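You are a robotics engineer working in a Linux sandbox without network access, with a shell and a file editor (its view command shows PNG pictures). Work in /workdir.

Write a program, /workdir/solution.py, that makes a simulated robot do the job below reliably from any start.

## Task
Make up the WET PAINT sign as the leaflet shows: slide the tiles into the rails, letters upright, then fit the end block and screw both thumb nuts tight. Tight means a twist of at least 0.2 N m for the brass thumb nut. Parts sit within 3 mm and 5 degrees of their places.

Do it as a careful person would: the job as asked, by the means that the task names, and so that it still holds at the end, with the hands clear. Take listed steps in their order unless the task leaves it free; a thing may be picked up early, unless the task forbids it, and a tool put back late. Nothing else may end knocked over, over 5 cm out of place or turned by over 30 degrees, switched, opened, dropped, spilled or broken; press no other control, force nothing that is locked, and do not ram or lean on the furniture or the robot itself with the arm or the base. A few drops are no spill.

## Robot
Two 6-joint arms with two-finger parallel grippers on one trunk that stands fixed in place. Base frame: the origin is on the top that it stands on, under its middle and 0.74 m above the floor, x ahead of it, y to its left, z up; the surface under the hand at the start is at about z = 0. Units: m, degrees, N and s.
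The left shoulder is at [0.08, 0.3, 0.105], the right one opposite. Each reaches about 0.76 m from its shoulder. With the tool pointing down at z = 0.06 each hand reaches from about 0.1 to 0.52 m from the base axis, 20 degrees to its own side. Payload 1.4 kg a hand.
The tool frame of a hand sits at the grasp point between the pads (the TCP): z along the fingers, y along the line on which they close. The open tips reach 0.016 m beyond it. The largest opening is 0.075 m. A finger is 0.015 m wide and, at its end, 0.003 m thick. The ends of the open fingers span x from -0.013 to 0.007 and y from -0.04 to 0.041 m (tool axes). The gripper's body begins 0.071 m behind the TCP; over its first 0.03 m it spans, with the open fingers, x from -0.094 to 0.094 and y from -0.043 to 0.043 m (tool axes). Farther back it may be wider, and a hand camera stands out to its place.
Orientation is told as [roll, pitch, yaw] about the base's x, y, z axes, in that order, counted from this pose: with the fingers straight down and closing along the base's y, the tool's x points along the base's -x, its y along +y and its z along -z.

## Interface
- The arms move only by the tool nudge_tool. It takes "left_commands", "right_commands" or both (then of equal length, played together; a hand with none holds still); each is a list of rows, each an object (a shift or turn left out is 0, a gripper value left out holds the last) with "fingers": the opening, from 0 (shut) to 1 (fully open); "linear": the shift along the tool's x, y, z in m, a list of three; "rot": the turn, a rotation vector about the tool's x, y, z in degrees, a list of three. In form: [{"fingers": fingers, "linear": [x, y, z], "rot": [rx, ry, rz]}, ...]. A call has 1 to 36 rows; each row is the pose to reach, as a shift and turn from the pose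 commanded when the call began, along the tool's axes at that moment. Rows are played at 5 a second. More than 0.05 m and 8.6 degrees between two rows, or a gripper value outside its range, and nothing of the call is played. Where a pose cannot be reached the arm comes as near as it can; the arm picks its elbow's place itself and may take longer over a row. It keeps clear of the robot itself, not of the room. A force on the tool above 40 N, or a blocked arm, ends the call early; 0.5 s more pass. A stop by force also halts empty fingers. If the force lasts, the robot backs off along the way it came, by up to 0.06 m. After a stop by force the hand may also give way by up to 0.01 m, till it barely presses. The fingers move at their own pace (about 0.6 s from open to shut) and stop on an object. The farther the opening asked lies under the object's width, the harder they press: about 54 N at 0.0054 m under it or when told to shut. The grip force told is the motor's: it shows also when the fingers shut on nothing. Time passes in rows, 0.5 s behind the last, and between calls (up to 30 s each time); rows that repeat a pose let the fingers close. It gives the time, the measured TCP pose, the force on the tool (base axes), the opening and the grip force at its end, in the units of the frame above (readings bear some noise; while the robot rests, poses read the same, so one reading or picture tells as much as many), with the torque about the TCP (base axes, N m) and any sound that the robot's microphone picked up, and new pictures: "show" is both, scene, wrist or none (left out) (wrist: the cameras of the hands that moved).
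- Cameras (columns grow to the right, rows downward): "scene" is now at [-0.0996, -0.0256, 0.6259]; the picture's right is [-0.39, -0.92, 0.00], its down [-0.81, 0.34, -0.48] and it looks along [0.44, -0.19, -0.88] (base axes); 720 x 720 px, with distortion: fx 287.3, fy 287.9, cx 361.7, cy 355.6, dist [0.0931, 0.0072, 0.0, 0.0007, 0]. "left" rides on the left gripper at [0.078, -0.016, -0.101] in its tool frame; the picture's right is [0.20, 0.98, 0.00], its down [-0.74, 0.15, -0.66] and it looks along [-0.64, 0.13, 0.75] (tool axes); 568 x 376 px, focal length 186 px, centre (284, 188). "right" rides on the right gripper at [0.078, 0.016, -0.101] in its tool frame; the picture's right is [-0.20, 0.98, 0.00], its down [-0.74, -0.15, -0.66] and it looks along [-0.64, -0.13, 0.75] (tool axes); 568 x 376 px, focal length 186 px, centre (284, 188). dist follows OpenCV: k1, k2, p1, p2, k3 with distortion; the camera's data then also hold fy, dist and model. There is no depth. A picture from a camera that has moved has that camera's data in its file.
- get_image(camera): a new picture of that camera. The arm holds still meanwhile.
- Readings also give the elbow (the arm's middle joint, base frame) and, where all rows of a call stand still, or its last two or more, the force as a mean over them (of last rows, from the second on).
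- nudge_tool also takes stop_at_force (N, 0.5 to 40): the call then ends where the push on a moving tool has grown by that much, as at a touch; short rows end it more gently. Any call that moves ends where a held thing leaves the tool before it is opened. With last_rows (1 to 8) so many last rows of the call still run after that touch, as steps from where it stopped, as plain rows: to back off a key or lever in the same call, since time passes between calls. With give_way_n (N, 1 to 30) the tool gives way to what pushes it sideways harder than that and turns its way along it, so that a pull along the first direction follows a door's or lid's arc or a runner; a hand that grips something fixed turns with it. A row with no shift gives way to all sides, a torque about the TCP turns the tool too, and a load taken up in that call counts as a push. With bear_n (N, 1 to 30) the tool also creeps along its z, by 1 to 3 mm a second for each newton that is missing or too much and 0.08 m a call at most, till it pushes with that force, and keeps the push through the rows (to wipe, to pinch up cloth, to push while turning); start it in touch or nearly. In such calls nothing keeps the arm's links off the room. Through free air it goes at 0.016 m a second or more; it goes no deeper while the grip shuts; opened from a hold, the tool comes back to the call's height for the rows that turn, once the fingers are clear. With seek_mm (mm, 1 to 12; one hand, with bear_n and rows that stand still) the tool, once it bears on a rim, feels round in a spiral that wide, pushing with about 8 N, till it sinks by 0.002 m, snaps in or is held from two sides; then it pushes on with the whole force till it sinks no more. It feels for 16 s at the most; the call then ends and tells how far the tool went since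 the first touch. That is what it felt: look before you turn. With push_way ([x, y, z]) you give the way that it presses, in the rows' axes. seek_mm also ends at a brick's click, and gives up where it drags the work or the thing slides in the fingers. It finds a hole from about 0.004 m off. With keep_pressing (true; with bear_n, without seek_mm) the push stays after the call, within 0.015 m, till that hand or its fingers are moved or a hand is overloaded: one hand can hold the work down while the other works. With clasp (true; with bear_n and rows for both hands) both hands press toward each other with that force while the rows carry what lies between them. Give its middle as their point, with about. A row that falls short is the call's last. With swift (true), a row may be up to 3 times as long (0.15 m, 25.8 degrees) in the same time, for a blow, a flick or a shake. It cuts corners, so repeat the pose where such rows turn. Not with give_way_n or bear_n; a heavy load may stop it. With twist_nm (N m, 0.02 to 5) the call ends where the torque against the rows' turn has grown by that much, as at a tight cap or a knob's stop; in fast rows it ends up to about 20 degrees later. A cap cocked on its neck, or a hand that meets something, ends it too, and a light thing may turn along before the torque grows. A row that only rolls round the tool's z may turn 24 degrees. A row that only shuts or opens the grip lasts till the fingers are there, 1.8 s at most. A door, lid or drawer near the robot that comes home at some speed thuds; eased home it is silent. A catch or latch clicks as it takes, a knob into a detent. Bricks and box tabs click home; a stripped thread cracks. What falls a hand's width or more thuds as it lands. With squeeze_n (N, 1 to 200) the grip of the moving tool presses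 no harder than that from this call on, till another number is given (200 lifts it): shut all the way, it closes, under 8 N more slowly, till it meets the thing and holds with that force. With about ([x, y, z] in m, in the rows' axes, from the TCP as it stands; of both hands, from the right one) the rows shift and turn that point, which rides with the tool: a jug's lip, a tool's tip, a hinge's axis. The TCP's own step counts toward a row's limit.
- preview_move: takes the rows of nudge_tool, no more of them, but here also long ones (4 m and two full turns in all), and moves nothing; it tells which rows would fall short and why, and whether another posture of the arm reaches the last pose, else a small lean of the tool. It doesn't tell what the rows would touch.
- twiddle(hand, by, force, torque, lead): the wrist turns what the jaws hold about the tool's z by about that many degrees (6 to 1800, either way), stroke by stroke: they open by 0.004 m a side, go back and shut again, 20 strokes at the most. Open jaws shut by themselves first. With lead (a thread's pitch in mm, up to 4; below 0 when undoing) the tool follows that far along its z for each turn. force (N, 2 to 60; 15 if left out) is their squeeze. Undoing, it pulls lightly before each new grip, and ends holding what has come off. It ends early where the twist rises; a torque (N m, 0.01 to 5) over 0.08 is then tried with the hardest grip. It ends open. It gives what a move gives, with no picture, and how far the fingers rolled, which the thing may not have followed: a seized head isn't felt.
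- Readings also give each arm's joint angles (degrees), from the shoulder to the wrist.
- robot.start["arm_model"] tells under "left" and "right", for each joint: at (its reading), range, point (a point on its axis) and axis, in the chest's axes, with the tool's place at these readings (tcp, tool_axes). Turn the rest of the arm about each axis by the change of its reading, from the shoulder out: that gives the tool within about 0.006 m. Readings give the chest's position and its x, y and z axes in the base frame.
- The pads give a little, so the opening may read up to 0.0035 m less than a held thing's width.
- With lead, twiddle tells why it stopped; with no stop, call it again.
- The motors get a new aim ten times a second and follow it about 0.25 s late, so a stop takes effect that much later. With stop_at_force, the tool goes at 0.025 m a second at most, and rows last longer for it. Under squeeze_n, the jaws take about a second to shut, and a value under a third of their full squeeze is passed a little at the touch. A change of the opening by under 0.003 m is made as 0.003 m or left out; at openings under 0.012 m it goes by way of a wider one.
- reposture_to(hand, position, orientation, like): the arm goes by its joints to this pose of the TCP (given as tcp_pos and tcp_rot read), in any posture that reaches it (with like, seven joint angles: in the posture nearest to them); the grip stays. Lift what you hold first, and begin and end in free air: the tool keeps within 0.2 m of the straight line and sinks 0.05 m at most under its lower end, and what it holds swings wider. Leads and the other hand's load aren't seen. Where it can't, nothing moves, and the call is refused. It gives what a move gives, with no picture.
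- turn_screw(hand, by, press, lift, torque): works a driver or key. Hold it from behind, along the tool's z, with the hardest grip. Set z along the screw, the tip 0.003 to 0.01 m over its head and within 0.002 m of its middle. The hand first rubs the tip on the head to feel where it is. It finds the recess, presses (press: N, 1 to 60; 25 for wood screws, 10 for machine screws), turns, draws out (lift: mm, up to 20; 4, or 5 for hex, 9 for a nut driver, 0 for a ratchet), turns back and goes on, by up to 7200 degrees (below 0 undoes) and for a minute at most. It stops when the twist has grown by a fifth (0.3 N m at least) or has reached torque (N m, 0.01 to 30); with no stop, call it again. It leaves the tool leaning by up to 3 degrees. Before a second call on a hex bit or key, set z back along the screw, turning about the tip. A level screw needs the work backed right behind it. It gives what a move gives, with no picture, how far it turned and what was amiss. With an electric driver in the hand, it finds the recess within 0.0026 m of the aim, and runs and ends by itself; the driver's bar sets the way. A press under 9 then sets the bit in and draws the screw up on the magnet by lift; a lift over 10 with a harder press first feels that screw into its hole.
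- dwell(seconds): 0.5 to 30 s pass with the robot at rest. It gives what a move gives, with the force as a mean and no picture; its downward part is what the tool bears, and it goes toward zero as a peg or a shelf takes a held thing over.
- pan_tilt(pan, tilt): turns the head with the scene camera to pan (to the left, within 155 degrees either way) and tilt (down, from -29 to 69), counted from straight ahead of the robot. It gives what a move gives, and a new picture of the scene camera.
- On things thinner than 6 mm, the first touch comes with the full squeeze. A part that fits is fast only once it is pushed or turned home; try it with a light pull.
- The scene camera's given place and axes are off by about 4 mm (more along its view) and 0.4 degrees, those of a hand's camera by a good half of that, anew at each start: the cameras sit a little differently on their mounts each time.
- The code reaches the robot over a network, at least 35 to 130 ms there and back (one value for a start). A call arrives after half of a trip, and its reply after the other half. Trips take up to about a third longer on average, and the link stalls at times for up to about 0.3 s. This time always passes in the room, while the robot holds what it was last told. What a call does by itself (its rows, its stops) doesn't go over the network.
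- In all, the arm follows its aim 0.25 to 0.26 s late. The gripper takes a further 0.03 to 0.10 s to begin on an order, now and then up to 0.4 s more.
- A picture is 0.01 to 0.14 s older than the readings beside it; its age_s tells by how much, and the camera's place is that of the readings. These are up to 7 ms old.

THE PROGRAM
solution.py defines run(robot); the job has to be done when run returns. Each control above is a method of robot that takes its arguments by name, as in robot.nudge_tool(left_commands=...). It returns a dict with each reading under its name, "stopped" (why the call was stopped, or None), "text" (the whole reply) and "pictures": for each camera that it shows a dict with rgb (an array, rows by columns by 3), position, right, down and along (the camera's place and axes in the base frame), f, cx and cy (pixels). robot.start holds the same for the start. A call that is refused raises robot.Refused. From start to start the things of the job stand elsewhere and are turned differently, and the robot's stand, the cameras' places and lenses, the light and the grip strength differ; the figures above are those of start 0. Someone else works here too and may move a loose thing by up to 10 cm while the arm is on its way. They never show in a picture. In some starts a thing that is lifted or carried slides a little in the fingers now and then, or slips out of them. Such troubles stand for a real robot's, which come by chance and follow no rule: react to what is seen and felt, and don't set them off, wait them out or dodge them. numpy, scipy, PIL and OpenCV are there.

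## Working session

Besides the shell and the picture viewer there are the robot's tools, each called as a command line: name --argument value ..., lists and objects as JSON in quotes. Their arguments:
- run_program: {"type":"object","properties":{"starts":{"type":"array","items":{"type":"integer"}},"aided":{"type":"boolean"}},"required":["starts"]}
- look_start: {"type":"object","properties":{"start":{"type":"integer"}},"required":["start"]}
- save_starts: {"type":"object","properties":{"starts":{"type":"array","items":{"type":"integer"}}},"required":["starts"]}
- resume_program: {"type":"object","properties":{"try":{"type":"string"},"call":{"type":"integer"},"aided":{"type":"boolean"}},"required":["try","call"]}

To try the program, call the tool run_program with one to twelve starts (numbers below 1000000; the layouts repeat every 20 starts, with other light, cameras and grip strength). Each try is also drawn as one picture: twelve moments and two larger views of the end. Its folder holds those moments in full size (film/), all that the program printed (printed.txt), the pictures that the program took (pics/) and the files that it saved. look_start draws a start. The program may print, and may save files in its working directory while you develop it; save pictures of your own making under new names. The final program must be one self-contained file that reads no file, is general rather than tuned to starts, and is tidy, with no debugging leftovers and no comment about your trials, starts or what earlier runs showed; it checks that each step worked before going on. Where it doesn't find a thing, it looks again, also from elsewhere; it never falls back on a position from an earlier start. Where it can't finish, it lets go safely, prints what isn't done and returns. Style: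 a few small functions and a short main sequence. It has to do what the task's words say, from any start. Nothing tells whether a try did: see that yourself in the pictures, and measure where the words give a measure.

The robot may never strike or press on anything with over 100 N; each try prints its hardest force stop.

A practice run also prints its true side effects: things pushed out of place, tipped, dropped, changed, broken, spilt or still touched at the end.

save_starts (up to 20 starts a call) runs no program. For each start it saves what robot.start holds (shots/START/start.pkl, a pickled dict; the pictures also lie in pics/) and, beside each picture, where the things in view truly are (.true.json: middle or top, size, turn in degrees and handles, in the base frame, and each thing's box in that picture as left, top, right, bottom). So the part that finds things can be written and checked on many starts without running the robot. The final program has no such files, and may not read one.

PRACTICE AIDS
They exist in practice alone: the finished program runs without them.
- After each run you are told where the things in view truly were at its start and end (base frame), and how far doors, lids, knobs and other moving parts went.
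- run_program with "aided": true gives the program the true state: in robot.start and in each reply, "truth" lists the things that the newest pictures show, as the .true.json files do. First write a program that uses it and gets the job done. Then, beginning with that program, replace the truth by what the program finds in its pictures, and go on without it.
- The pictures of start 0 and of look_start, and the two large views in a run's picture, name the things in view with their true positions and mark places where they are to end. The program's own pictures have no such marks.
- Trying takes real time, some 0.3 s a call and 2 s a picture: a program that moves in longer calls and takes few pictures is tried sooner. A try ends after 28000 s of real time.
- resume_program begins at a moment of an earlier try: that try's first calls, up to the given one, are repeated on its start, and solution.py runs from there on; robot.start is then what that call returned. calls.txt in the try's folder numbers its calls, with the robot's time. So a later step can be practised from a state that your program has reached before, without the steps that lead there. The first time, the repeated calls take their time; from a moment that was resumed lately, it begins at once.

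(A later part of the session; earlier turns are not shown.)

```bash
cd /workdir && cat src/c_vision.py src/d_find.py
```

```text
# ---------------------------------------------------------------- measuring in a picture

def features(rgb):
    """Brightness and two colour ratios, so that steps between materials hardly depend on the light."""
    g = np.log(np.asarray(rgb, np.float32) + 25)
    return np.stack([0.5 * g.mean(-1), g[..., 0] - g[..., 1], g[..., 1] - g[..., 2]], -1)


def sample(image, px):
    px = px.astype(np.float32)
    return cv2.remap(image, px[..., 0], px[..., 1], cv2.INTER_LINEAR, borderMode=cv2.BORDER_REPLICATE)


class View:
    """One picture with its camera; solids are the parts of the hand in front of it, in the camera's frame."""

    def __init__(self, picture):
        self.rgb = picture["rgb"].astype(np.float32)
        self.feat = features(cv2.GaussianBlur(self.rgb, (0, 0), 0.6))
        self.pose = frame(picture["position"])
        self.pose[:3, :3] = Rotation.from_matrix(np.array([picture[k] for k in ("right", "down", "along")]).T).as_matrix()
        self.focal = np.array([picture["f"], picture.get("fy", picture["f"])])
        self.centre = np.array([picture["cx"], picture["cy"]]) - 0.5
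        self.dist = picture.get("dist", np.zeros(5))
        self.solids = []

    def project(self, points):
        q = apply(inv(self.pose), points)
        xy = q[..., :2] / np.maximum(q[..., 2:], 1e-3)
        x, y, r2 = xy[..., 0], xy[..., 1], np.minimum((xy ** 2).sum(-1), 9)
        k1, k2, p1, p2, k3 = self.dist
        skew = np.stack([2 * p1 * x * y + p2 * (r2 + 2 * x * x), p1 * (r2 + 2 * y * y) + 2 * p2 * x * y], -1)
        return (xy * (1 + r2 * (k1 + r2 * (k2 + r2 * k3)))[..., None] + skew) * self.focal + self.centre

    def inside(self, px, margin=3):
        return ((px > margin) & (px < np.array(self.rgb.shape[1::-1]) - 1 - margin)).all(-1)

    def contour(self, thing, scenery):
        """The thing's edge points that show here: their indices, normals and the colour step across them."""
        points = apply(thing.pose, thing.shape.points)
        index = np.flatnonzero(self.inside(self.project(points)))
        points, tangents = points[index], thing.shape.tangents[index] @ thing.pose[:3, :3].T
        rays = points - self.pose[:3, 3]
        across = np.cross(rays, tangents)
        sine = norm(across, axis=1) / norm(rays, axis=1)
        across /= np.maximum(sine, 1e-6)[:, None] * self.focal[0]
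        targets = np.vstack([points + k * across for k in (-1.2, -0.05, 0.05, 1.2)])
        bodies = [(t.pose, t.shape.solids) for t in scenery] + [(self.pose, self.solids)]
        stuff, depth = (a.reshape(4, -1) for a in cast(self.pose[:3, 3], targets, bodies))
        step = features(COLOURS[stuff[3]]) - features(COLOURS[stuff[0]])
        good = (stuff[0] == stuff[1]) & (stuff[2] == stuff[3]) & (stuff != HAND).all(0) & (sine > 0.25)
        good &= (abs(depth[1:3].min(0) - 1) * norm(rays, axis=1) < 2 * MM) & (norm(step, axis=1) > 0.1)
        along = self.project(points[good] + 1e-5 * tangents[good]) - self.project(points[good])
        return index[good], np.c_[-along[:, 1], along[:, 0]] / norm(along, axis=1, keepdims=True), step[good]

    def edges(self, thing, scenery, reach):
        """For each contour point the best matching edge within reach pixels: index, pixel, normal, strength."""
        index, normals, step = self.contour(thing, scenery)
        if len(index) == 0:
            return index, normals, normals, np.zeros(0)
        px, rows = self.project(apply(thing.pose, thing.shape.points[index])), np.arange(len(index))
        s = np.arange(-reach - 2, reach + 2.01, 0.5)
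        grid, aside = px[:, None] + s[None, :, None] * normals[:, None], 0.8 * normals[:, None, ::-1] * [1, -1]
        feat, rgb = (sum(sample(image, grid + k * aside) for k in (-1, 0, 1)) / 3 for image in (self.feat, self.rgb))
        s, change, size = s[2:-2], feat[:, 4:] - feat[:, :-4], norm(step, axis=1, keepdims=True)
        match = np.einsum("nsc,nc->ns", change, step / size)
        score = match * np.maximum(match, 0) / (norm(change, axis=2) + 1e-6) / size
        best = (np.minimum(score, 0.6 + 0.3 * score) * np.exp(-0.4 * (s / reach) ** 2))[:, 2:-2].argmax(1) + 2
        change = rgb[:, 3:-1] - rgb[:, 1:-3]
        slope = np.einsum("nsc,nc->ns", change, change[rows, best])
        peak = np.clip(best + slope[rows[:, None], best[:, None] + np.arange(-2, 3)].argmax(1) - 2, 1, len(s) - 2)
        a, b, c = (slope[rows, peak + k] for k in (-1, 0, 1))
        offset = s[peak] + 0.5 * np.clip(0.5 * (a - c) / np.minimum(a - 2 * b + c, -1e-6), -1, 1)
        return index, px + offset[:, None] * normals, normals, score[rows, best]

    def support(self, things, scenery):
        """The share of the things' outlines that lies on edges, along the worse direction; 0 if little shows."""
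        met, across = np.zeros(0, bool), np.zeros(0, bool)
        for thing in things:
            index, target, normals, strength = self.edges(thing, scenery, 2)
            miss = ((target - self.project(apply(thing.pose, thing.shape.points[index]))) * normals).sum(1)
            met = np.r_[met, (abs(miss) < 1.2) & (strength > 0.15)]
            across = np.r_[across, abs(thing.shape.tangents[index, 0]) < 0.7]
        shares = [part.mean() for part in (met[across], met[~across]) if len(part) >= 25]
        return min(shares + [met.mean()]) if len(met) >= 15 else 0


def fit(view, view_doubt, things, scenery, reaches=(8, 5, 3, 2, 2)):
    """Moves the camera and the things, each within its doubt, till the outlines lie on the edges.

    Returns the covariance of all their twists, the camera's first.
    """
    movers = [view] + things
    before = [m.pose for m in movers]
    prior = np.concatenate([view_doubt] + [t.doubt for t in things]) ** -2.0
    for reach in reaches:
        found = [view.edges(thing, scenery, reach) for thing in things]
        for scale in (reach / 2, reach / 4, max(reach / 6, 0.4)):
            H, g = np.diag(prior), prior * np.concatenate([twist_between(m.pose, T) for m, T in zip(movers, before)])
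            for k, (thing, (index, target, normals, strength)) in enumerate(zip(things, found), 1):
                points = apply(thing.pose, thing.shape.points[index])
                px = view.project(points)
                miss = ((target - px) * normals).sum(1)
                slope = np.stack([((view.project(points + 1e-6 * e) - px) * normals).sum(1) for e in np.eye(3)], 1) / 1e-6
                J = np.zeros((len(miss), len(prior)))
                J[:, :6] = -np.c_[slope, np.cross(points - view.pose[:3, 3], slope)]
                J[:, 6 * k:6 * k + 6] = np.c_[slope, np.cross(points - thing.pose[:3, 3], slope)]
                weight = (np.clip(strength / 0.3, 0, 1) / (1 + (miss / scale) ** 2) / max(scale, 0.7)) ** 2
                H, g = H + J.T @ (J * weight[:, None]), g + J.T @ (weight * miss)
            for mover, twist in zip(movers, np.linalg.solve(H, g).reshape(-1, 6)):
                mover.pose = nudged(mover.pose, twist)
    return inv(H)


def line_up(view, things, scenery, span):
    """Turns the camera by up to span degrees, so that the outlines fall near their edges."""
    soft = cv2.GaussianBlur(view.feat, (0, 0), 2.0)
    slopes = np.dstack([cv2.Sobel(soft, -1, 1, 0, scale=0.7), cv2.Sobel(soft, -1, 0, 1, scale=0.7)])
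    marks = [np.zeros((0, 9))]
    for thing in things:
        index, normals, step = view.contour(thing, scenery)
        wanted = normals[:, :, None] * (step / (step ** 2).sum(1, keepdims=True))[:, None]
        marks.append(np.c_[apply(thing.pose, thing.shape.points[index]), wanted.reshape(-1, 6)])
    marks = np.vstack(marks)
    marks = marks[::len(marks) // 200 + 1]
    pans, rolls = np.arange(-span, span + 0.1, 0.8), np.arange(-(span // 4), span // 4 + 1) * 2.5
    turns = view.pose[:3, :3] @ Rotation.from_rotvec(list(itertools.product(pans, pans, rolls)), degrees=True).as_matrix()
    q = (marks[:, :3] - view.pose[:3, 3]) @ turns
    px = q[..., :2] / q[..., 2:] * view.focal + view.centre
    at = np.clip(px.round().astype(int), 0, np.array(view.rgb.shape[1::-1]) - 1)
    match = np.clip(np.einsum("rnc,nc->rn", slopes[at[..., 1], at[..., 0]], marks[:, 3:]), -0.2, 0.6)
    if len(marks):
        view.pose = view.pose.copy()
        view.pose[:3, :3] = turns[(match * view.inside(px)).sum(1).argmax()]




# ---------------------------------------------------------------- finding things

def plan_of(shape, cell, margin):
    """How a shape looks from above, as features."""
    half = np.round((shape.size[:2] / 2 + margin) / cell).astype(int)
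    fine = np.zeros((*(4 * (2 * half[::-1] + 1)), 3), np.float32)
    fine[:] = (COLOURS[TABLE] + COLOURS[TRAY]) / 2
    for outline, _, _, top, _ in sorted(shape.prisms, key=lambda prism: prism[2]):
        corners = (np.array(outline) * MM / cell + half) * 4 + 1.5
        cv2.fillPoly(fine, [corners.round().astype(np.int32)], COLOURS[top].tolist())
    coarse = cv2.resize(fine, None, fx=0.25, fy=0.25, interpolation=cv2.INTER_AREA)
    return features(cv2.GaussianBlur(coarse, (0, 0), 0.6))


def best_match(view, kind, centre, radius, shape=None):
    """Score and pose where a thing of this kind fits best about a centre."""
    shape = shape or SHAPES[kind]
    cell, height = max(2 * MM, shape.size.max() / 70), {"block": 6, "nut": 9, "board": 17}.get(kind, 12) * MM
    plan = plan_of(shape, cell, 0 if kind in GLYPHS else 7 * MM)
    steps, half = int(radius / cell), np.array(plan.shape[1::-1]) // 2
    grid = np.dstack(np.meshgrid(*[np.arange(-steps - h, steps + h + 1) * cell for h in half], [height]))
    grain = np.random.default_rng(0).normal(0, 0.02, grid.shape).astype(np.float32)
    found = []
    for yaw in np.arange(0, SYMMETRY.get(kind, 360), 5) - 180:
        chart = sample(view.feat, view.project(apply(frame(centre, yaw), grid))) + grain
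        _, score, _, at = cv2.minMaxLoc(cv2.matchTemplate(chart, plan, cv2.TM_CCOEFF_NORMED))
        found.append((score, frame(centre, yaw) @ frame((*(np.array(at) - steps) * cell, 0))))
    return max(found, key=lambda match: match[0])


def like(old, pose, kind):
    """The pose, or its look-alike for a symmetric part that is turned most like the old one."""
    turn = yaw_of(old) - yaw_of(pose)
    return pose @ frame(yaw=turn - wrap(turn, SYMMETRY.get(kind, 360)))


def patches(view, material, smallest, longest, hidden=()):
    """Patches of a material's colour within the arms' range, off the hidden things: middle, size (mm), turn."""
    grid = np.dstack(np.meshgrid(np.arange(-50, 600, 2), np.arange(-800, 750, 2), [13])) * MM
    px = view.project(grid)
    chart, shown = sample(view.feat, px), view.inside(px)
    grey = shown & (norm(chart[..., 1:], axis=-1) < 0.2)
    light, redder, yellower = np.moveaxis(chart - (np.median(chart[grey], axis=0) if grey.any() else 0), -1, 0)
    mask = shown & {RED: redder - yellower > 0.3,
                    BRASS: (yellower > 0.45) & (redder < 0.3),
                    BROWN: (redder > 0.13) & (abs(yellower - 0.2) < 0.22) & (light < -0.08),
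                    TRAY: (yellower > 0.14) & (redder < 0.28) & (light > -0.15)}[material]
    for thing in hidden:
        mask &= (abs(apply(inv(thing.pose), grid)) > thing.shape.size / 2 + 10 * MM)[..., :2].any(-1)
    count, labels, stats, _ = cv2.connectedComponentsWithStats(mask.astype(np.uint8))
    boxes = [cv2.minAreaRect((grid[labels == k][:, :2] / MM).astype(np.float32))
             for k in range(1, count) if stats[k, cv2.CC_STAT_AREA] * 4 > smallest]
    return [(np.r_[middle, 0] * MM, size, turn) for middle, size, turn in boxes if max(size) < longest]


def trays_in(view, board):
    found = patches(view, TRAY, 15000, 320, [board])
    return [Thing("tray", frame(middle, turn + 90 * (size[0] > size[1]))) for middle, size, turn in found if min(size) > 190]


def tiles_in(view):
    """The tiles that show, each red patch given the letter that suits it best among those of the sign."""
    letters = ROWS[0][0] + ROWS[1][0]
    tried = [{letter: best_match(view, letter, middle, 8 * MM) for letter in GLYPHS}
             for middle, _, _ in patches(view, RED, 140, 64)]
    scores = np.array([[spot[letter][0] for letter in letters] for spot in tried]).reshape(-1, len(letters))
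    return [Thing(letters[k], tried[i][letters[k]][1]) for i, k in zip(*linear_sum_assignment(scores, maximize=True))
            if scores[i, k] > max(0.6, scores[i].max() - 0.06)]


def parts_in(view, board):
    """The tiles, block and nuts that show, as if they lay on the table."""
    parts = tiles_in(view)
    for kind, count, least, found in (("nut", 2, 0.7, patches(view, BRASS, 120, 70)),
                                      ("block", 1, 0.55, patches(view, BROWN, 4000, 230, [board]))):
        tried = sorted((best_match(view, kind, middle, 22 * MM) for middle, _, _ in found), key=lambda m: -m[0])
        parts += [Thing(kind, pose) for score, pose in tried[:count] if score > least]
    return parts


class Bench:
    """What is known to be on the table.

    Parts go from loose to fitted (on the board, still movable) to fixed (one body with the board).
    """

    def __init__(self):
        self.board, self.trays, self.loose, self.fitted, self.fixed = Thing("board"), [], [], [], []

    @property
    def things(self):
        return [self.board] + self.fitted + self.trays + self.loose

    def seat(self, x, y, z):
        """The pose of a part at this place on the board (mm)."""
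        return self.board.pose @ frame(np.array([x, y, z]) * MM)

    def place_of(self, thing):
        """Where on the board a thing is (mm), and how it is turned against it."""
        T = inv(self.board.pose) @ thing.pose
        return *(T[:3, 3] / MM), yaw_of(T)

    def fix(self, parts):
        self.board.shape = joined(self.board, parts)
        self.fixed += [(part.kind, inv(self.board.pose) @ part.pose) for part in parts]
        self.loose, self.fitted = ([part for part in group if part not in parts] for group in (self.loose, self.fitted))

    def survey(self, view):
        """Finds everything anew in a picture of the whole table; parts that it does not show stay as they were."""
        score, pose = best_match(view, "board", (0.3, 0, 0), 0.4, joined(self.board, self.fitted))
        if score < 0.5:
            raise Trouble("the board is not to be seen")
        shift = pose @ inv(self.board.pose)
        for thing in [self.board] + self.fitted:
            thing.pose, thing.doubt = shift @ thing.pose, level(5, 3)
        earlier, self.loose, self.trays = self.loose, [], trays_in(view, self.board)
        self.add_seen(view)
        fit(view, np.full(6, 1e-6), [thing for thing in self.things if thing.doubt[2] < MM], self.things, (3, 2, 2))
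        self.add(earlier)

    def add_seen(self, view):
        parts = parts_in(view, self.board)
        for part in parts:
            self.lay(part, view.pose[:3, 3])
        self.add(parts)

    def add(self, parts):
        """Adds those of the parts that are not known yet."""
        known = self.loose + self.fitted + [Thing(kind, self.board.pose @ place) for kind, place in self.fixed]
        kinds = [thing.kind for thing in known]
        for part in parts:
            gaps = {thing: norm(thing.pose[:2, 3] - part.pose[:2, 3]) for thing in known if thing.kind == part.kind}
            if min(gaps.values(), default=np.inf) < 1.3 * part.shape.size[0]:
                known.remove(min(gaps, key=gaps.get))
            elif kinds.count(part.kind) < STOCK.count(part.kind):
                self.loose.append(part)
                kinds.append(part.kind)

    def lay(self, part, eye):
        """Moves a part along the line of sight, from the table onto what lies under it."""
        sky = part.pose[:3, 3] + (0, 0, 1)
        bodies = [(thing.pose, thing.shape.solids) for thing in [self.board] + self.trays]
        heights = 1 - np.minimum(cast(sky, apply(part.pose, part.foot(0.5)), bodies)[1], 1)
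        part.pose = frame((eye - part.pose[:3, 3]) * np.median(heights) / eye[2]) @ part.pose
        if np.median(heights) > 6 * MM:
            part.doubt = spread(6, 5, 6, 4)
```

```bash
cd /workdir && cat src/e_arm.py src/f_plan.py
```

```text
# ---------------------------------------------------------------- the arms

DOWN = np.diag([-1.0, 1, -1, 1])
JOINTS = [0, 1, 3, 4, 5, 6]
FULL_OPENING, FINGER_TIP, CARRY_HEIGHT = 75 * MM, 16 * MM, 70 * MM
SHOULDER_OUT, UPPER_ARM, FOREARM, WRIST_LINK, FOREARM_SET = 0.02, 0.264, 0.2523, 0.0741, np.radians(13.74)
WRIST_IN_TOOL = np.array([-0.044, 0, -0.1663, 1])


def hand_solids(tool_in_camera, opening):
    parts = [[(x, y, z) for x in (-40, 22) for y in (-48, 48) for z in (-69, -170)]]
    for side in (-1, 1):
        rings = (((-8, 8), (-1.5, 4), 18), ((-24, 20), (-1.5, 24), -70))
        parts.append([(x, side * (opening / 2 / MM + y), z) for xs, ys, z in rings for x in xs for y in ys])
    return [(hull_planes(apply(tool_in_camera, np.array(part) * MM)), HAND, HAND) for part in parts]


class Linkage:
    """The geometry of one arm, and what its camera has taught about the errors of its readings."""

    def __init__(self, start, hand):
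        model, chest = start["arm_model"][hand], np.array(start["chest position"])
        self.hand, self.inward = hand, 1 if hand == "right" else -1
        self.zero, self.limits = np.radians(model["at"])[JOINTS], np.radians(model["range"])[JOINTS]
        self.limits[2, 0] = np.radians(20)
        self.points, self.axes = np.array(model["point"])[JOINTS] + chest, np.array(model["axis"])[JOINTS]
        self.axes /= norm(self.axes, axis=1, keepdims=True)
        self.tool = frame(np.array(model["tcp"]) + chest)
        self.tool[:3, :3] = Rotation.from_matrix(np.array(model["tool_axes"]).T).as_matrix()
        self.base = self.points[0, :2]
        self.forget()

    def forget(self):
        self.offsets, self.offset_cov = np.zeros(6), np.diag(np.radians([1.2, 2, 2, 2.5, 2, 2.5]) ** 2)
        self.rest, self.rest_at = np.zeros(6), np.zeros(3)

    def forward(self, joints):
        """Tool pose and Jacobian at these joint angles."""
        T, points, axes = np.eye(4), np.zeros((6, 3)), np.zeros((6, 3))
        for k, R in enumerate(Rotation.from_rotvec(self.axes * (joints - self.zero)[:, None]).as_matrix()):
            points[k], axes[k] = apply(T, self.points[k]), T[:3, :3] @ self.axes[k]
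            T[:3, 3], T[:3, :3] = points[k] - T[:3, :3] @ R @ self.points[k], T[:3, :3] @ R
        T = T @ self.tool
        return T, np.vstack([np.cross(axes, T[:3, 3] - points).T, axes.T])

    def posture(self, T):
        """Rough joint angles for any array of tool poses; the elbow stays straight where they are too far."""
        x, y, z = np.moveaxis(T[..., :3, :] @ WRIST_IN_TOOL - (*self.base, self.points[1, 2]), -1, 0)
        swing = np.arctan2(y, x)
        cos, sin = np.cos(swing)[..., None], np.sin(swing)[..., None]
        ahead, aside = cos * T[..., 0, :3] + sin * T[..., 1, :3], cos * T[..., 1, :3] - sin * T[..., 0, :3]
        dip = np.arctan2(-T[..., 2, 2], ahead[..., 2])
        out, up = np.hypot(x, y) - SHOULDER_OUT - WRIST_LINK * np.cos(dip), z + WRIST_LINK * np.sin(dip)
        bend = np.arccos(np.clip((out ** 2 + up ** 2 - UPPER_ARM ** 2 - FOREARM ** 2) / (2 * UPPER_ARM * FOREARM), -1, 1))
        upper = np.arctan2(up, out) + np.arctan2(FOREARM * np.sin(bend), UPPER_ARM + FOREARM * np.cos(bend))
        tip, roll = np.arcsin(aside[..., 2]), np.arctan2(aside[..., 0], aside[..., 1])
        return np.stack([self.inward * swing, np.pi / 2 - upper, bend + FOREARM_SET, dip + upper - bend - FOREARM_SET,
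                         np.pi / 2 - self.inward * tip, self.inward * roll], -1)

    def inverse(self, T):
        """Exact joint angles for one tool pose."""
        joints = self.posture(T)
        for _ in range(3 if joints[2] > self.limits[2, 0] else 0):
            there, J = self.forward(joints)
            joints = joints + np.linalg.solve(J, twist_between(there, T))
        return joints

    def room(self, joints):
        """Degrees left to the nearest end of a joint."""
        return np.degrees(np.minimum(joints - self.limits[:, 0], self.limits[:, 1] - joints).min(-1))

    def strain(self, T):
        """How hard true tool poses are for the arm: 0 in easy reach, infinite out of it."""
        room = self.room(self.posture(T) - self.offsets)
        return np.where(room > 2.5, (np.maximum(14 - room, 0) / 4) ** 2, np.inf)

    def rest_near(self, T):
        """The part of the last measured error that the joint offsets leave, fading with distance."""
        return self.rest * np.exp(-(norm(T[:3, 3] - self.rest_at) / 0.25) ** 2)

    def truly(self, joints):
        """The true pose of the tool where the motors read these angles."""
        T = self.forward(joints + self.offsets)[0]
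        return nudged(T, self.rest_near(T))

    def solve(self, T):
        """The angles that the motors read where the tool truly is at T."""
        return self.inverse(nudged(T, -self.rest_near(T))) - self.offsets

    def learn(self, joints, pose, cov):
        """Takes a measured true pose of the tool, with the covariance of its twist."""
        T, J = self.forward(joints + self.offsets)
        gain = self.offset_cov @ J.T @ inv(J @ self.offset_cov @ J.T + cov + np.diag(spread(4, 2, 0.4, 0.8) ** 2))
        self.offsets = self.offsets + gain @ twist_between(T, pose)
        self.offset_cov = (np.eye(6) - gain @ J) @ self.offset_cov + np.eye(6) * np.radians(0.05) ** 2
        T = self.forward(joints + self.offsets)[0]
        self.rest, self.rest_at = twist_between(T, pose), T[:3, 3]

    def doubt(self, joints):
        J = self.forward(joints)[1]
        return np.sqrt(np.diag(J @ self.offset_cov @ J.T) + spread(4, 3, 0.5, 1) ** 2)

    def leaned(self, T):
        """T, or T leaned about the finger tips as far as the arm's reach asks."""
        swing = self.inward * self.posture(T)[0]
        for lean in np.radians(np.arange(0, 50, 2)):
            turned = nudged(T, lean * np.array([0, 0, 0, np.sin(swing), -np.cos(swing), 0]))
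            turned[:3, 3] += FINGER_TIP * (T[:3, 2] - turned[:3, 2])
            if self.room(self.posture(turned) - self.offsets) > 2:
                return turned
        raise Trouble(f"the {self.hand} hand cannot reach {T[:3, 3].round(2)}")

    def around(self, swing, radius, height, roll=0):
        """An upright tool pose, with the wrist at this radius from the arm's base, swung toward the mast."""
        wrist = frame((*self.base, height), self.inward * swing) @ frame((radius, 0, 0), roll) @ DOWN
        return self.leaned(wrist @ frame((-WRIST_IN_TOOL[0], 0, 0)))

    def gate(self, T):
        """A pose near T from which the hand can swing and roll clear of the mast and of its own shoulder."""
        swing, radius = np.degrees(self.posture(T)[0]), norm((T @ WRIST_IN_TOOL)[:2] - self.base)
        now, clear = (frame((*self.base, 0), self.inward * angle) for angle in (swing, min(swing, 55)))
        return self.leaned(clear @ frame((max(0.25 - radius, 0), 0, 0)) @ inv(now) @ T)


class Arm(Linkage):
    """One arm, moved in true poses. held is the part in its hand, grip the tool's pose in that part's frame."""

    def __init__(self, robot, hand):
        super().__init__(robot.start, hand)
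        self.robot, self.parked = robot, False
        self.held = self.grip = self.came_from = None
        self.take(robot.start)
        self.aim = self.read

    def take(self, reply):
        """Notes a reply's readings."""
        roll, pitch, yaw = reply[self.hand + "_tcp_rot"]
        self.read = frame(reply[self.hand + "_tcp_pos"], yaw, pitch, roll) @ DOWN
        self.opening, self.twist = reply[self.hand + "_grip_width"], reply[self.hand + "_wrist_torque"][2]
        self.joints = self.inverse(self.read)
        self.carry()

    def carry(self):
        self.pose = self.truly(self.joints)
        if self.held:
            self.held.pose = self.pose @ inv(self.grip)

    def rows(self, aims):
        steps = [twist_between(np.eye(4), inv(self.aim) @ aim) for aim in aims]
        return [{"linear": step[:3].tolist(), "rot": np.degrees(step[3:]).tolist()} for step in steps]

    def play(self, aims, opening=None, **options):
        """Commands a list of poses, as read. Tells whether a twist stopped them; any other stop is Trouble."""
        for first in range(0, len(aims), 36):
            part = aims[first:first + 36]
            fingers = {} if opening is None else {"fingers": float(np.clip(opening / FULL_OPENING, 0, 1))}
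            reply = self.robot.nudge_tool(**{self.hand + "_commands": [dict(row, **fingers) for row in self.rows(part)]}, **options)
            self.take(reply)
            self.aim = self.read if reply["stopped"] or "out of reach" in reply["text"] else part[-1]
            if self.held and self.opening < self.held.shape.size[0] - 6 * MM:
                self.held = None
                raise Trouble(f"a part slipped out of the {self.hand} hand")
            if reply["stopped"] and "twist_nm" in options and "torque grew" in reply["stopped"]:
                return True
            if reply["stopped"]:
                raise Trouble(reply["stopped"])
        return False

    def follow(self, goals, step=30 * MM, turn=5.5, **options):
        """Goes through true poses, the joints turning evenly between them and the height changing evenly too."""
        aims, last = [], self.joints
        for goal in goals:
            joints = self.solve(goal)
            if self.room(joints) < -1:
                raise Trouble(f"the {self.hand} hand cannot reach {goal[:3, 3].round(2)}")
            way = np.array([self.forward(q)[0] for q in np.linspace(last, joints, 7)])
            steps = np.array([twist_between(a, b) for a, b in zip(way, way[1:])])
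            count = int(6 * max(norm(steps[:, :3], axis=1).max() / step, np.degrees(norm(steps[:, 3:], axis=1).max()) / turn)) + 1
            for share in np.arange(1, count + 1) / count:
                aims.append(self.forward(last + (joints - last) * share)[0])
                aims[-1][2, 3] = way[0, 2, 3] + (way[-1, 2, 3] - way[0, 2, 3]) * share
            last = joints
        return self.play(aims, **options)

    def line(self, goal, step=10 * MM, **options):
        """Moves the tool straight to a true pose."""
        twist = twist_between(self.pose, goal)
        count = int(norm(twist[:3]) / step) + 1
        return self.follow([nudged(self.pose, twist * k / count) for k in range(1, count + 1)], **options)

    def rise(self, height):
        self.line(self.leaned(raised(self.pose, height)))

    def settle(self, goal, within, tries=8):
        """Creeps to a true pose against the joints' friction; returns the twist that is left."""
        most = spread(6, 6, 2, 2)
        for _ in range(tries):
            if (abs(twist_between(self.pose, goal)) <= within).all():
                break
            lead = twist_between(self.read, self.aim) + 0.9 * twist_between(self.read, self.forward(self.solve(goal))[0])
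            self.play([nudged(self.read, np.clip(lead, -most, most))])
        return twist_between(self.pose, goal)

    def fingers(self, opening):
        self.play([self.aim], opening)

    def travel(self, goal, **options):
        """Goes over everything on the table to a true pose."""
        start = self.around(0, 0.25, 0.16) if self.parked else self.pose
        start, end = (self.leaned(raised(T, max(CARRY_HEIGHT - T[2, 3], 0))) for T in (start, goal))
        way = [self.around(-100, 0.25, 0.16)] if self.parked else []
        near = abs(self.posture(start) - self.posture(end)).max() < np.radians(20)
        way += [start] + ([] if near else [self.gate(T) for T in (start, end)]) + [end, goal]
        self.parked = False
        self.follow(way, **options)

    def park(self):
        """Swings out to the side, clear of the other arm and of the scene camera's view."""
        if not self.parked:
            start = self.leaned(raised(self.pose, max(CARRY_HEIGHT - self.pose[2, 3], 0)))
            swing = min(np.degrees(self.joints[0]), 55)
            self.follow([start, self.gate(start), self.around(swing, 0.25, 0.16),
                         self.around(-100, 0.25, 0.16), self.around(-100, 0.31, 0.16)])
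            self.parked = True

    def can(self, poses):
        """Whether the robot itself is out of the way at these true poses, and some millimetres round them."""
        swings = np.linspace(min(np.degrees(self.joints[0]), 55), min(np.degrees(self.posture(poses[0])[0]), 55), 4)
        way = [self.around(swing, 0.3, 0.1) for swing in swings] + [self.gate(poses[0])]
        shifts = itertools.cycle(frame((x * 6 * MM, y * 6 * MM, 0)) for x, y in ((1, 0), (0, 1), (-1, 0), (0, -1)))
        tested = [next(shifts) @ T for T in np.repeat(poses, 4 if len(poses) < 5 else 3, 0)]
        rows = self.rows([self.forward(self.solve(T))[0] for T in way + tested])
        text = self.robot.preview_move(**{self.hand + "_commands": rows})["text"]
        return all(int(row) <= len(way) for row in re.findall(r"\d+", text.split("(")[0]))

    def view(self):
        """A new picture from the hand's camera, placed where the camera is believed to be."""
        view = View(self.robot.get_image(camera=self.hand)["pictures"][self.hand])
        view.mount = inv(self.read) @ view.pose
        view.pose = self.pose @ view.mount
        view.solids = hand_solids(inv(view.mount), self.opening)
        return view


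# ---------------------------------------------------------------- choosing hand, grip and way

LEANS = (0, 8, -8, 16, -16, 24, -24, 32, -32)
RELAY_COST = 8


def grips_of(turns, above):
    """Tool poses in a part's frame, the finger tips this far (mm) above its foot, and the cost of their lean."""
    choices = list(itertools.product(turns, LEANS))
    grips = [frame((0, 0, above * MM), turn, lean) @ frame((0, 0, FINGER_TIP)) @ DOWN for turn, lean in choices]
    return np.array(grips), np.array([(lean / 8) ** 2 for _, lean in choices])


def across(grip):
    """Whether a grip closes along the part's x."""
    return abs(grip[..., 0, 1]) > 0.7


def opening_for(part, grip):
    return part.shape.size[0 if across(grip) else 1] + (12 if part.kind == "nut" else 8) * MM


def crowding(part, grip, things):
    """The cost of bringing the open fingers close to other things."""
    half = opening_for(part, grip) / 2 / MM
    points = [(x, side * (half + y), z) for z, wide, thick in ((16, 2, 3), (8, 6, 5), (-10, 9, 9))
              for x in (-wide, wide) for y in (0, thick) for side in (-1, 1)]
    gap = clearance(apply(part.pose @ grip, np.array(points) * MM), [t for t in things if t is not part]).min()
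    return max(3 - gap / MM, 0) ** 2


def strains(arms, sites, grips):
    """The worst strain along each site's poses, by arm, site and grip."""
    return np.array([arm.strain(sites[:, :, None] @ grips).max(1) for arm in arms])


def free_spots(part, things):
    """Places on the bare table between the arms with room for the part and the fingers: from above, then down."""
    spots = np.array([frame((x, y, 0), yaw) for x in np.arange(0.14, 0.43, 0.02) for y in np.arange(-0.24, 0.25, 0.02)
                      for yaw in range(0, 360, 30)])
    outline = apply(spots, part.foot(1.1) + (0, 0, 2 * MM))
    spots = spots[clearance(outline, [t for t in things if t is not part]).min(1) > 20 * MM]
    return np.stack([raised(spots, 20 * MM), spots, spots], 1)


def easiest(arms, costs, sites, grips, source=None):
    """The cheapest arm, site and grip that keep clear of the robot itself; the other arm is parked for it."""
    known = {}

    def can(arm, poses):
        key = arm.hand, np.rint(poses / MM).astype(int).tobytes()
        if key not in known:
            known[key] = arm.can(poses)
        return known[key]

    while np.isfinite(costs.min()) and len(known) < 150:
        a, site, grip = np.unravel_index(costs.argmin(), costs.shape)
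        arms[1 - a].park()
        if source is not None and not can(arms[a], source @ grips[grip]):
            costs[a, :, grip] = np.inf
        elif not can(arms[a], sites[site] @ grips[grip]):
            costs[a, site, grip] = np.inf
        else:
            return arms[a], site, grips[grip]
    raise Trouble("no hand reaches the place")


def plan_move(arms, things, part, places, chance):
    """Arm and grip that take a part to one of the places, or else to a spot on the table from which a hand can.

    Returns the arm, the grip, and the index of the place or the pose of the spot. chance varies the choice.
    """
    turns = {"nut": range(0, 360, 30), "block": (90, 270)}.get(part.kind, range(0, 360, 90))
    grips, leans = grips_of(turns, 4.5 if part.kind in GLYPHS else 5.5)
    fitting = across(grips) | (part.kind == "nut")
    source = np.array([raised(part.pose, 15 * MM), part.pose])
    take = strains(arms, source[None], grips) + leans + [crowding(part, grip, things) for grip in grips]
    take += np.where(fitting, 0, 3) + chance(take.shape)
    put = strains(arms, places, grips) + np.where(fitting, 0, np.inf)
    sites = places
    if (take + put).min() > 1:
        spots = free_spots(part, things)
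        there = strains(arms, spots, grips)
        onward = (there + put.min(1, keepdims=True) + leans).min((0, 2))
        sites, put = np.concatenate([places, spots]), np.concatenate([put, there + onward[:, None] + RELAY_COST], 1)
    arm, site, grip = easiest(arms, take + put, sites, grips, source)
    return arm, grip, (site if site < len(places) else sites[site, 1])
```

```bash
cd /workdir && cat src/g_steps.py
```

```text
# ---------------------------------------------------------------- seeing and handling

LEAST_SUPPORT = dict.fromkeys(SHAPES, 0.55) | {"block": 0.4, "nut": 0.45}


class Hands:
    """Looks for parts, picks them up and passes them on."""

    def __init__(self, robot):
        self.robot, self.bench = robot, Bench()
        self.arms = [Arm(robot, "left"), Arm(robot, "right")]
        self.setbacks, self.random = 0, np.random.default_rng(0)

    def chance(self, shape):
        """Extra costs that make a repeated attempt differ from the one before."""
        return self.random.random(shape) * 2 * self.setbacks

    def survey(self):
        for arm in self.arms:
            if self.setbacks > 1:
                arm.forget()
                arm.carry()
            arm.park()
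        self.bench.survey(View(self.robot.pan_tilt(pan=(0, -20, 20)[self.setbacks % 3], tilt=62)["pictures"]["scene"]))

    def find(self, kind):
        """The loose part of this kind that is nearest to the board's open end; searches the table if none is known."""
        sweeps = [(arm, swing, roll) for arm in self.arms[::-1] for swing, roll in ((0, -90), (-40, 90), (-40, -90), (30, 90), (0, 0))]
        while not (found := [part for part in self.bench.loose if part.kind == kind]):
            if not sweeps:
                raise Trouble(f"no {kind} part is to be found")
            arm, swing, roll = sweeps.pop(0)
            self.arms[1 - self.arms.index(arm)].park()
            arm.travel(arm.around(swing, 0.25, 0.15, roll), opening=FULL_OPENING)
            self.bench.add_seen(self.look(arm))
        return min(found, key=lambda part: norm(part.pose[:3, 3] - self.bench.seat(STUD_X, 0, 0)[:3, 3]))

    def look(self, arm, wanted=None):
        """Measures the hand, what it holds and the things round it against each other; wanted has to show."""
        view = arm.view()
        near = [thing for thing in self.bench.things if thing is not arm.held
                and norm(thing.pose[:2, 3] - view.pose[:2, 3]) < 0.25 + thing.shape.size.max() / 2]
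        if arm.held:
            self.check_grip(arm, view, near)
        before, doubt = {mover: mover.pose for mover in [view] + near}, arm.doubt(arm.joints) * [2, 2, 2, 1, 1, 1]
        for effort in range(3):
            if effort == 1 or effort == 0 and np.degrees(doubt[3:]).max() > 1.5:
                line_up(view, near, near, 10)
            if effort == 2 and wanted in self.bench.loose:
                wanted.pose = like(before[wanted], best_match(view, wanted.kind, before[wanted][:3, 3], 40 * MM)[1], wanted.kind)
            cov = fit(view, doubt * (1 + effort), near, near)
            shown = [thing for thing in near if view.support([thing], near) > LEAST_SUPPORT[thing.kind]]
            if wanted in shown or wanted is None and view.support(near, near) > 0.6:
                break
            for mover in near + ([] if shown and effort else [view]):
                mover.pose = before[mover]
        else:
            if wanted in self.bench.loose:
                self.bench.loose.remove(wanted)
            if wanted:
                raise Trouble(f"the {wanted.kind} is not where it was")
            return view
        arm.learn(arm.joints, view.pose @ inv(view.mount), cov[:6, :6])
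        arm.carry()
        for thing in near:
            if thing in shown:
                thing.doubt = np.minimum(thing.doubt, spread(1.5, 1.5, 2, 1))
            else:
                thing.pose = before[thing]
        return view

    def check_grip(self, arm, view, scenery):
        """Measures how the held part sits in the fingers."""
        part = arm.held
        for doubt, reaches in ((2, (5, 3, 2, 2)), (6, (14, 10, 7, 5, 3, 2, 2))):
            arm.carry()
            part.doubt = spread(doubt, doubt, doubt, doubt)
            fit(view, np.full(6, 1e-6), [part], scenery + [part], reaches)
            if view.support([part], scenery + [part]) > LEAST_SUPPORT[part.kind]:
                arm.grip = inv(part.pose) @ arm.pose
                corners = np.array(list(itertools.product((-0.53, 0.53), (-0.52, 0.52), (0, 1)))) * part.shape.size
                view.solids.append((hull_planes(apply(inv(view.pose) @ part.pose, corners)), HAND, HAND))
                return
        arm.carry()
        raise Trouble(f"the {part.kind} sits badly in the hand")

    def pick(self, arm, part, grip):
        opening = opening_for(part, grip)
        unsure = np.degrees(arm.doubt(arm.joints)[3:]).max() > 1.5
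        for height in (70, 35) if unsure else (35,):
            arm.travel(arm.leaned(raised(part.pose @ grip, height * MM)), opening=opening)
            self.look(arm, part)
        arm.line(raised(part.pose @ grip, 15 * MM))
        self.look(arm, part)
        arm.settle(raised(part.pose @ grip, 12 * MM), spread(1.2, 2, 1, 1))
        arm.line(part.pose @ grip, 6 * MM)
        if arm.settle(part.pose @ grip, spread(1.2, 1, 1, 1), 4)[2] < -3 * MM:
            raise Trouble(f"the fingers do not get down beside the {part.kind}")
        arm.fingers(0)
        if not part.shape.size[0] - 4 * MM < arm.opening < opening - 4 * MM:
            raise Trouble(f"the fingers missed the {part.kind}")
        arm.held, arm.grip, arm.came_from = part, inv(part.pose) @ arm.pose, part.pose
        arm.rise(15 * MM)

    def set_down(self, arm, spot):
        part = arm.held
        arm.travel(arm.leaned(raised(spot @ arm.grip, 20 * MM)))
        self.look(arm)
        arm.line(raised(spot @ arm.grip, -2 * MM), 4 * MM)
        if part.pose[2, 3] > spot[2, 3] + 6 * MM:
            raise Trouble(f"something is in the way of the {part.kind}")
        part.pose, part.doubt = frame((*part.pose[:2, 3], spot[2, 3]), yaw_of(part.pose)), level(6, 3)
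        self.let_go(arm)

    def let_go(self, arm):
        arm.held = None
        arm.fingers(arm.opening + 8 * MM)
        arm.rise(25 * MM)

    def fetch(self, part, places):
        """Gets a part into a hand that can take it to one of the places, given in the board's frame.

        Returns the arm, the grip that was planned and the place.
        """
        for _ in range(3):
            arm, grip, goal = plan_move(self.arms, self.bench.things, part, self.bench.board.pose @ places, self.chance)
            self.pick(arm, part, grip)
            if np.ndim(goal) == 0:
                return arm, grip, places[goal]
            self.set_down(arm, goal)
        raise Trouble(f"the {part.kind} cannot be brought to the board")

    def free_hands(self):
        """Puts back what a hand holds and lifts the hands clear."""
        for arm in self.arms:
            if arm.came_from is None:
                arm.held = None
            if arm.held:
                with contextlib.suppress(Trouble):
                    arm.rise(15 * MM)
                    self.set_down(arm, arm.came_from)
            if arm.held:
                with contextlib.suppress(Trouble):
                    arm.line(raised(arm.pose, arm.came_from[2, 3] - arm.held.pose[2, 3]), 4 * MM)
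            if not arm.parked:
                with contextlib.suppress(Trouble):
                    self.let_go(arm)

    def persist(self, name, step, *args):
        """Does a step; after a mishap it frees the hands, finds everything anew and tries again."""
        for self.setbacks in range(7):
            try:
                if self.setbacks:
                    self.free_hands()
                    self.survey()
                return step(*args)
            except (Trouble, self.robot.Refused) as mishap:
                print(f"{name}: {mishap}")
        raise Trouble(name)


# ---------------------------------------------------------------- the steps of the leaflet

APRON_X, ENTERED_X, FINGER_GAP = 137, 77, 7
PITCH, NUT_CAUGHT, TIGHT = 1.0, STUD_TOP - 6, 0.26


def on_board(*places):
    """Poses in the board's frame, from x, y, z (mm) and turn."""
    return np.array([frame(np.array(place[:3]) * MM, *place[3:]) for place in places])


def home_x(index):
    return STOP_X + (index + 0.5) * TILE_WIDTH


class SignMaker(Hands):
    def row(self, y):
        return [part for part in self.bench.fitted if part.kind in GLYPHS and abs(self.bench.place_of(part)[1] - y) < 10]

    def shove_row(self, tiles, y, x):
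        """Notes that the last of the tiles in a rail has pushed the others on, and how roughly that is known."""
        for tile in tiles[::-1]:
            x = min(x, self.bench.place_of(tile)[0])
            tile.pose, tile.doubt = self.bench.seat(x, y, DECK), level(4, 2)
            x -= TILE_WIDTH

    def mount(self, part):
        self.bench.loose.remove(part)
        self.bench.fitted.append(part)

    def fit_tile(self, letter, y, index):
        """Slides a tile into its rail, far enough to leave room for the next."""
        tile, row = self.find(letter), self.row(y)
        end = max(ENTERED_X, home_x(index) + FINGER_GAP)
        x, side, _, turn = self.bench.place_of(tile)
        if abs(side - y) < 5 and abs(wrap(turn, SYMMETRY.get(letter, 360))) < 10 and 0 < x < APRON_X - 5:
            arm = self.push(row + [tile], y, end)
        else:
            arm, grip, _ = self.fetch(tile, on_board((APRON_X, y, DECK + 15), (APRON_X, y, DECK), (end, y, DECK))[None])
            self.slide(arm, grip, y, end)
            self.shove_row(row, y, end + 3 - TILE_WIDTH - FINGER_GAP)
            self.shove_row([tile], y, end + 3)
        self.look(arm, tile)
        x, side, _, turn = self.bench.place_of(tile)
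        if x > end + 9 or abs(side - y) > 2.5 or abs(turn) > 5:
            raise Trouble("the tile is not in its rail")
        self.mount(tile)

    def slide(self, arm, grip, y, end):
        """Lays the held tile before the rail and slides it in between the loosened fingers."""
        seat = self.bench.seat
        arm.travel(arm.leaned(seat(APRON_X, y, DECK + 30) @ arm.grip))
        self.look(arm, self.bench.board)
        arm.line(seat(APRON_X, y, DECK + 5) @ arm.grip)
        self.look(arm, self.bench.board)
        if (abs(arm.settle(seat(APRON_X, y, DECK + 0.5) @ arm.grip, spread(0.9, 1, 1, 1))) > spread(2.5, 2.5, 4, 4)).any():
            raise Trouble("the tile does not come to lie before its rail")
        arm.held = None
        arm.fingers((TILE_WIDTH + 3.5) * MM)
        arm.line(seat(end, y, DECK + 0.5) @ grip, 6 * MM)
        arm.rise(25 * MM)

    def push(self, tiles, y, x):
        """Pushes the last of the tiles along its rail to x with shut fingers; returns the arm."""
        start, end = self.bench.place_of(tiles[-1])[0] + TILE_WIDTH / 2 + 14, x + TILE_WIDTH / 2 + 2
        way = on_board((start, y, DECK + 20), (start, y, DECK), (end, y, DECK))
        grips, leans = grips_of((90, 270), 5)
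        sites = (self.bench.board.pose @ way)[None]
        costs = strains(self.arms, sites, grips) + leans + [[[arm.parked]] for arm in self.arms]
        arm, _, grip = easiest(self.arms, costs, sites, grips)
        arm.travel(self.bench.board.pose @ way[0] @ grip, opening=0)
        self.look(arm, self.bench.board)
        arm.line(self.bench.board.pose @ way[1] @ grip)
        arm.settle(self.bench.board.pose @ way[1] @ grip, spread(1.5, 1, 1.5, 1.5), 4)
        arm.line(self.bench.board.pose @ way[2] @ grip, 4 * MM)
        arm.line(self.bench.seat(end + 10, y, DECK + 25) @ grip)
        self.shove_row(tiles, y, x)
        return arm

    def pack_row(self, y):
        """Pushes a full row up to the fixed block."""
        row = self.row(y)
        for more in (2, 3.5, 5):
            arm = self.push(row, y, home_x(len(row) - 1) - more)
            for index, tile in enumerate(row):
                tile.pose = self.bench.seat(home_x(index), y, DECK)
            self.look(arm, row[-1])
            if self.bench.place_of(row[-1])[0] < home_x(len(row) - 1) + 1.3:
                break
        else:
            raise Trouble("the row does not go home")
        for index, tile in enumerate(row):
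            tile.pose = self.bench.seat(home_x(index), y, DECK)
        self.bench.fix(row)

    def onto_stud(self, arm, place, within):
        """Centres the held part over the stud tips and lowers it 5 mm onto them; place is in the board's frame."""
        def goal(height):
            return raised(self.bench.board.pose @ place, height * MM) @ arm.grip

        arm.travel(arm.leaned(goal(12)))
        self.look(arm, self.bench.board)
        arm.line(goal(3))
        for _ in range(2):
            self.look(arm, self.bench.board)
            arm.settle(goal(1.5), within, 12)
        arm.settle(goal(-5), within, 5)

    def fit_block(self):
        block, seat = self.find("block"), self.bench.seat
        places = np.array([on_board(*[(STUD_X, 0, z, turn) for z in (STUD_TOP, STUD_TOP + 5, DECK)]) for turn in (0, 180)])
        arm, _, place = self.fetch(block, places)
        for _ in range(4):
            self.onto_stud(arm, place[0], spread(0.35, 1, 0.7, 0.2))
            if self.bench.place_of(block)[2] < STUD_TOP - 3:
                break
        else:
            raise Trouble("the block does not go onto the studs")
        arm.came_from = None
        arm.line(raised(self.bench.board.pose @ place[2], 3 * MM) @ arm.grip, 3 * MM)
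        self.let_go(arm)
        self.bench.board.shape = joined(self.bench.board, [Thing("shadow", seat(RAIL_END - 0.5, 0, DECK))])
        block.pose, block.doubt = self.bench.board.pose @ place[2], spread(0.5, 3, 1, 0.3)
        self.look(arm, block)
        x, y, z, turn = self.bench.place_of(block)
        if z > DECK + 2.5:
            raise Trouble("the block is not down")
        block.pose = seat(x, y, DECK) @ frame(yaw=turn)
        self.bench.fix([block])

    def fit_nut(self, y):
        started = [part for part in self.bench.loose if part.kind == "nut"
                   and norm(np.subtract(self.bench.place_of(part)[:2], (STUD_X, y))) < 10]
        nut = started[0] if started else self.start_nut(y)
        self.tighten(nut, y)
        self.bench.fix([nut])

    def start_nut(self, y):
        """Sets a nut on its stud and turns it till the thread catches."""
        nut = self.find("nut")
        places = np.array([on_board(*[(STUD_X, y, STUD_TOP + 3, turn - k) for k in (0, 35, 70)]) for turn in range(0, 360, 30)])
        arm, _, place = self.fetch(nut, places)
        top, origin = raised(place[0], -3 * MM), arm.came_from

        def turn(turns, depth):
            arm.follow([raised(self.bench.board.pose @ top, -depth * MM) @ frame(yaw=-k) @ arm.grip for k in turns])

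        for _ in range(4):
            self.onto_stud(arm, top, spread(0.4, 1, 1, 2))
            arm.came_from = None
            turn(range(10, 71, 10), 8)
            self.look(arm)
            if self.bench.place_of(nut)[2] < NUT_CAUGHT + 2:
                self.let_go(arm)
                return nut
            turn(range(60, -1, -10), 2)
            arm.came_from = origin
        raise Trouble("the nut does not catch")

    def plan_strokes(self, y):
        """The arm, the grip and the turns of the longest easy stroke round a stud."""
        arcs = [np.linspace(start, start - span, 7) for span in (198, 160, 120, 80, 50) for start in range(0, 360, 15)]
        sites = self.bench.board.pose @ np.array([on_board((STUD_X, y, STUD_TOP + 10, arc[0]), *[(STUD_X, y, NUT_CAUGHT - 3, turn) for turn in arc])
                                                  for arc in arcs])
        grips, leans = grips_of([0], 5.5)
        costs = strains(self.arms, sites, grips) + leans + [[(200 - np.ptp(arc)) / 12] for arc in arcs]
        arm, site, grip = easiest(self.arms, costs + self.chance(costs.shape) + [[[arm.parked]] for arm in self.arms], sites, grips)
        return arm, grip, arcs[site]

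    def tighten(self, nut, y):
        """Screws a nut down stroke by stroke, till the wrist feels that it is tight."""
        arm, grip, arc = self.plan_strokes(y)
        height, friction = np.clip(self.bench.place_of(nut)[2], DECK + BLOCK_HEIGHT, NUT_CAUGHT), [0.12]

        def stroke(turns):
            return [self.bench.seat(STUD_X, y, height) @ frame(yaw=turn) @ grip for turn in turns]

        arm.travel(raised(stroke(arc)[0], 18 * MM), opening=42 * MM)
        for _ in range(int(3600 / np.ptp(arc))):
            nut.pose, nut.doubt = self.bench.seat(STUD_X, y, height), spread(0.5, 1, 0.05, 0.05)
            self.look(arm, self.bench.board)
            arm.line(stroke(arc)[0])
            arm.settle(stroke(arc)[0], spread(1.2, 1.2, 1.5, 3), 4)
            arm.fingers(0)
            if abs(arm.opening - nut.shape.size[0]) > 4 * MM:
                raise Trouble("the fingers missed the nut")
            if not arm.follow(stroke(arc[1:]), turn=6, twist_nm=0.22):
                friction.append(arm.twist)
            elif self.wring(arm) - np.median(friction) > TIGHT:
                break
            turned = arc[0] - yaw_of(inv(self.bench.board.pose) @ arm.pose @ inv(grip))
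            height = max(height - PITCH * (wrap(turned - 100) + 100) / 360, DECK + BLOCK_HEIGHT)
            arm.fingers(42 * MM)
            arm.follow(stroke([turn for turn in arc[::-1] if arc[0] - turn <= wrap(turned - 100) + 110]), turn=6)
        else:
            raise Trouble("the nut does not get tight")
        self.let_go(arm)
        nut.pose, nut.doubt = self.bench.seat(STUD_X, y, DECK + BLOCK_HEIGHT), spread(0.5, 2, 0.05, 0.05)
        self.look(arm, nut)
        if self.bench.place_of(nut)[2] > DECK + BLOCK_HEIGHT + 2.5:
            raise Trouble("the nut is tight but not down")

    def wring(self, arm):
        """Turns the gripped nut on in small steps; returns the highest twist that the wrist felt."""
        most = 0
        for _ in range(14):
            arm.play([nudged(arm.aim, np.radians([0, 0, 0, 0, 0, -3]))] * 4)
            most = max(most, arm.twist)
            if most > 0.5:
                break
        return most


def run(robot):
    maker = SignMaker(robot)
    try:
        maker.persist("finding the parts", maker.survey)
        for word, y in ROWS:
            for index, letter in enumerate(word):
                maker.persist(f"tile {index + 1} of {word}", maker.fit_tile, letter, y, index)
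            maker.persist(f"pushing {word} home", maker.pack_row, y)
        maker.persist("the end block", maker.fit_block)
        for y in (STUD_Y, -STUD_Y):
            maker.persist("a thumb nut", maker.fit_nut, y)
        print("The sign is made up.")
    except Trouble as step:
        print(f"Not done: {step} and what follows it.")
    maker.free_hands()
    for arm in maker.arms:
        with contextlib.suppress(Trouble):
            arm.park()
```

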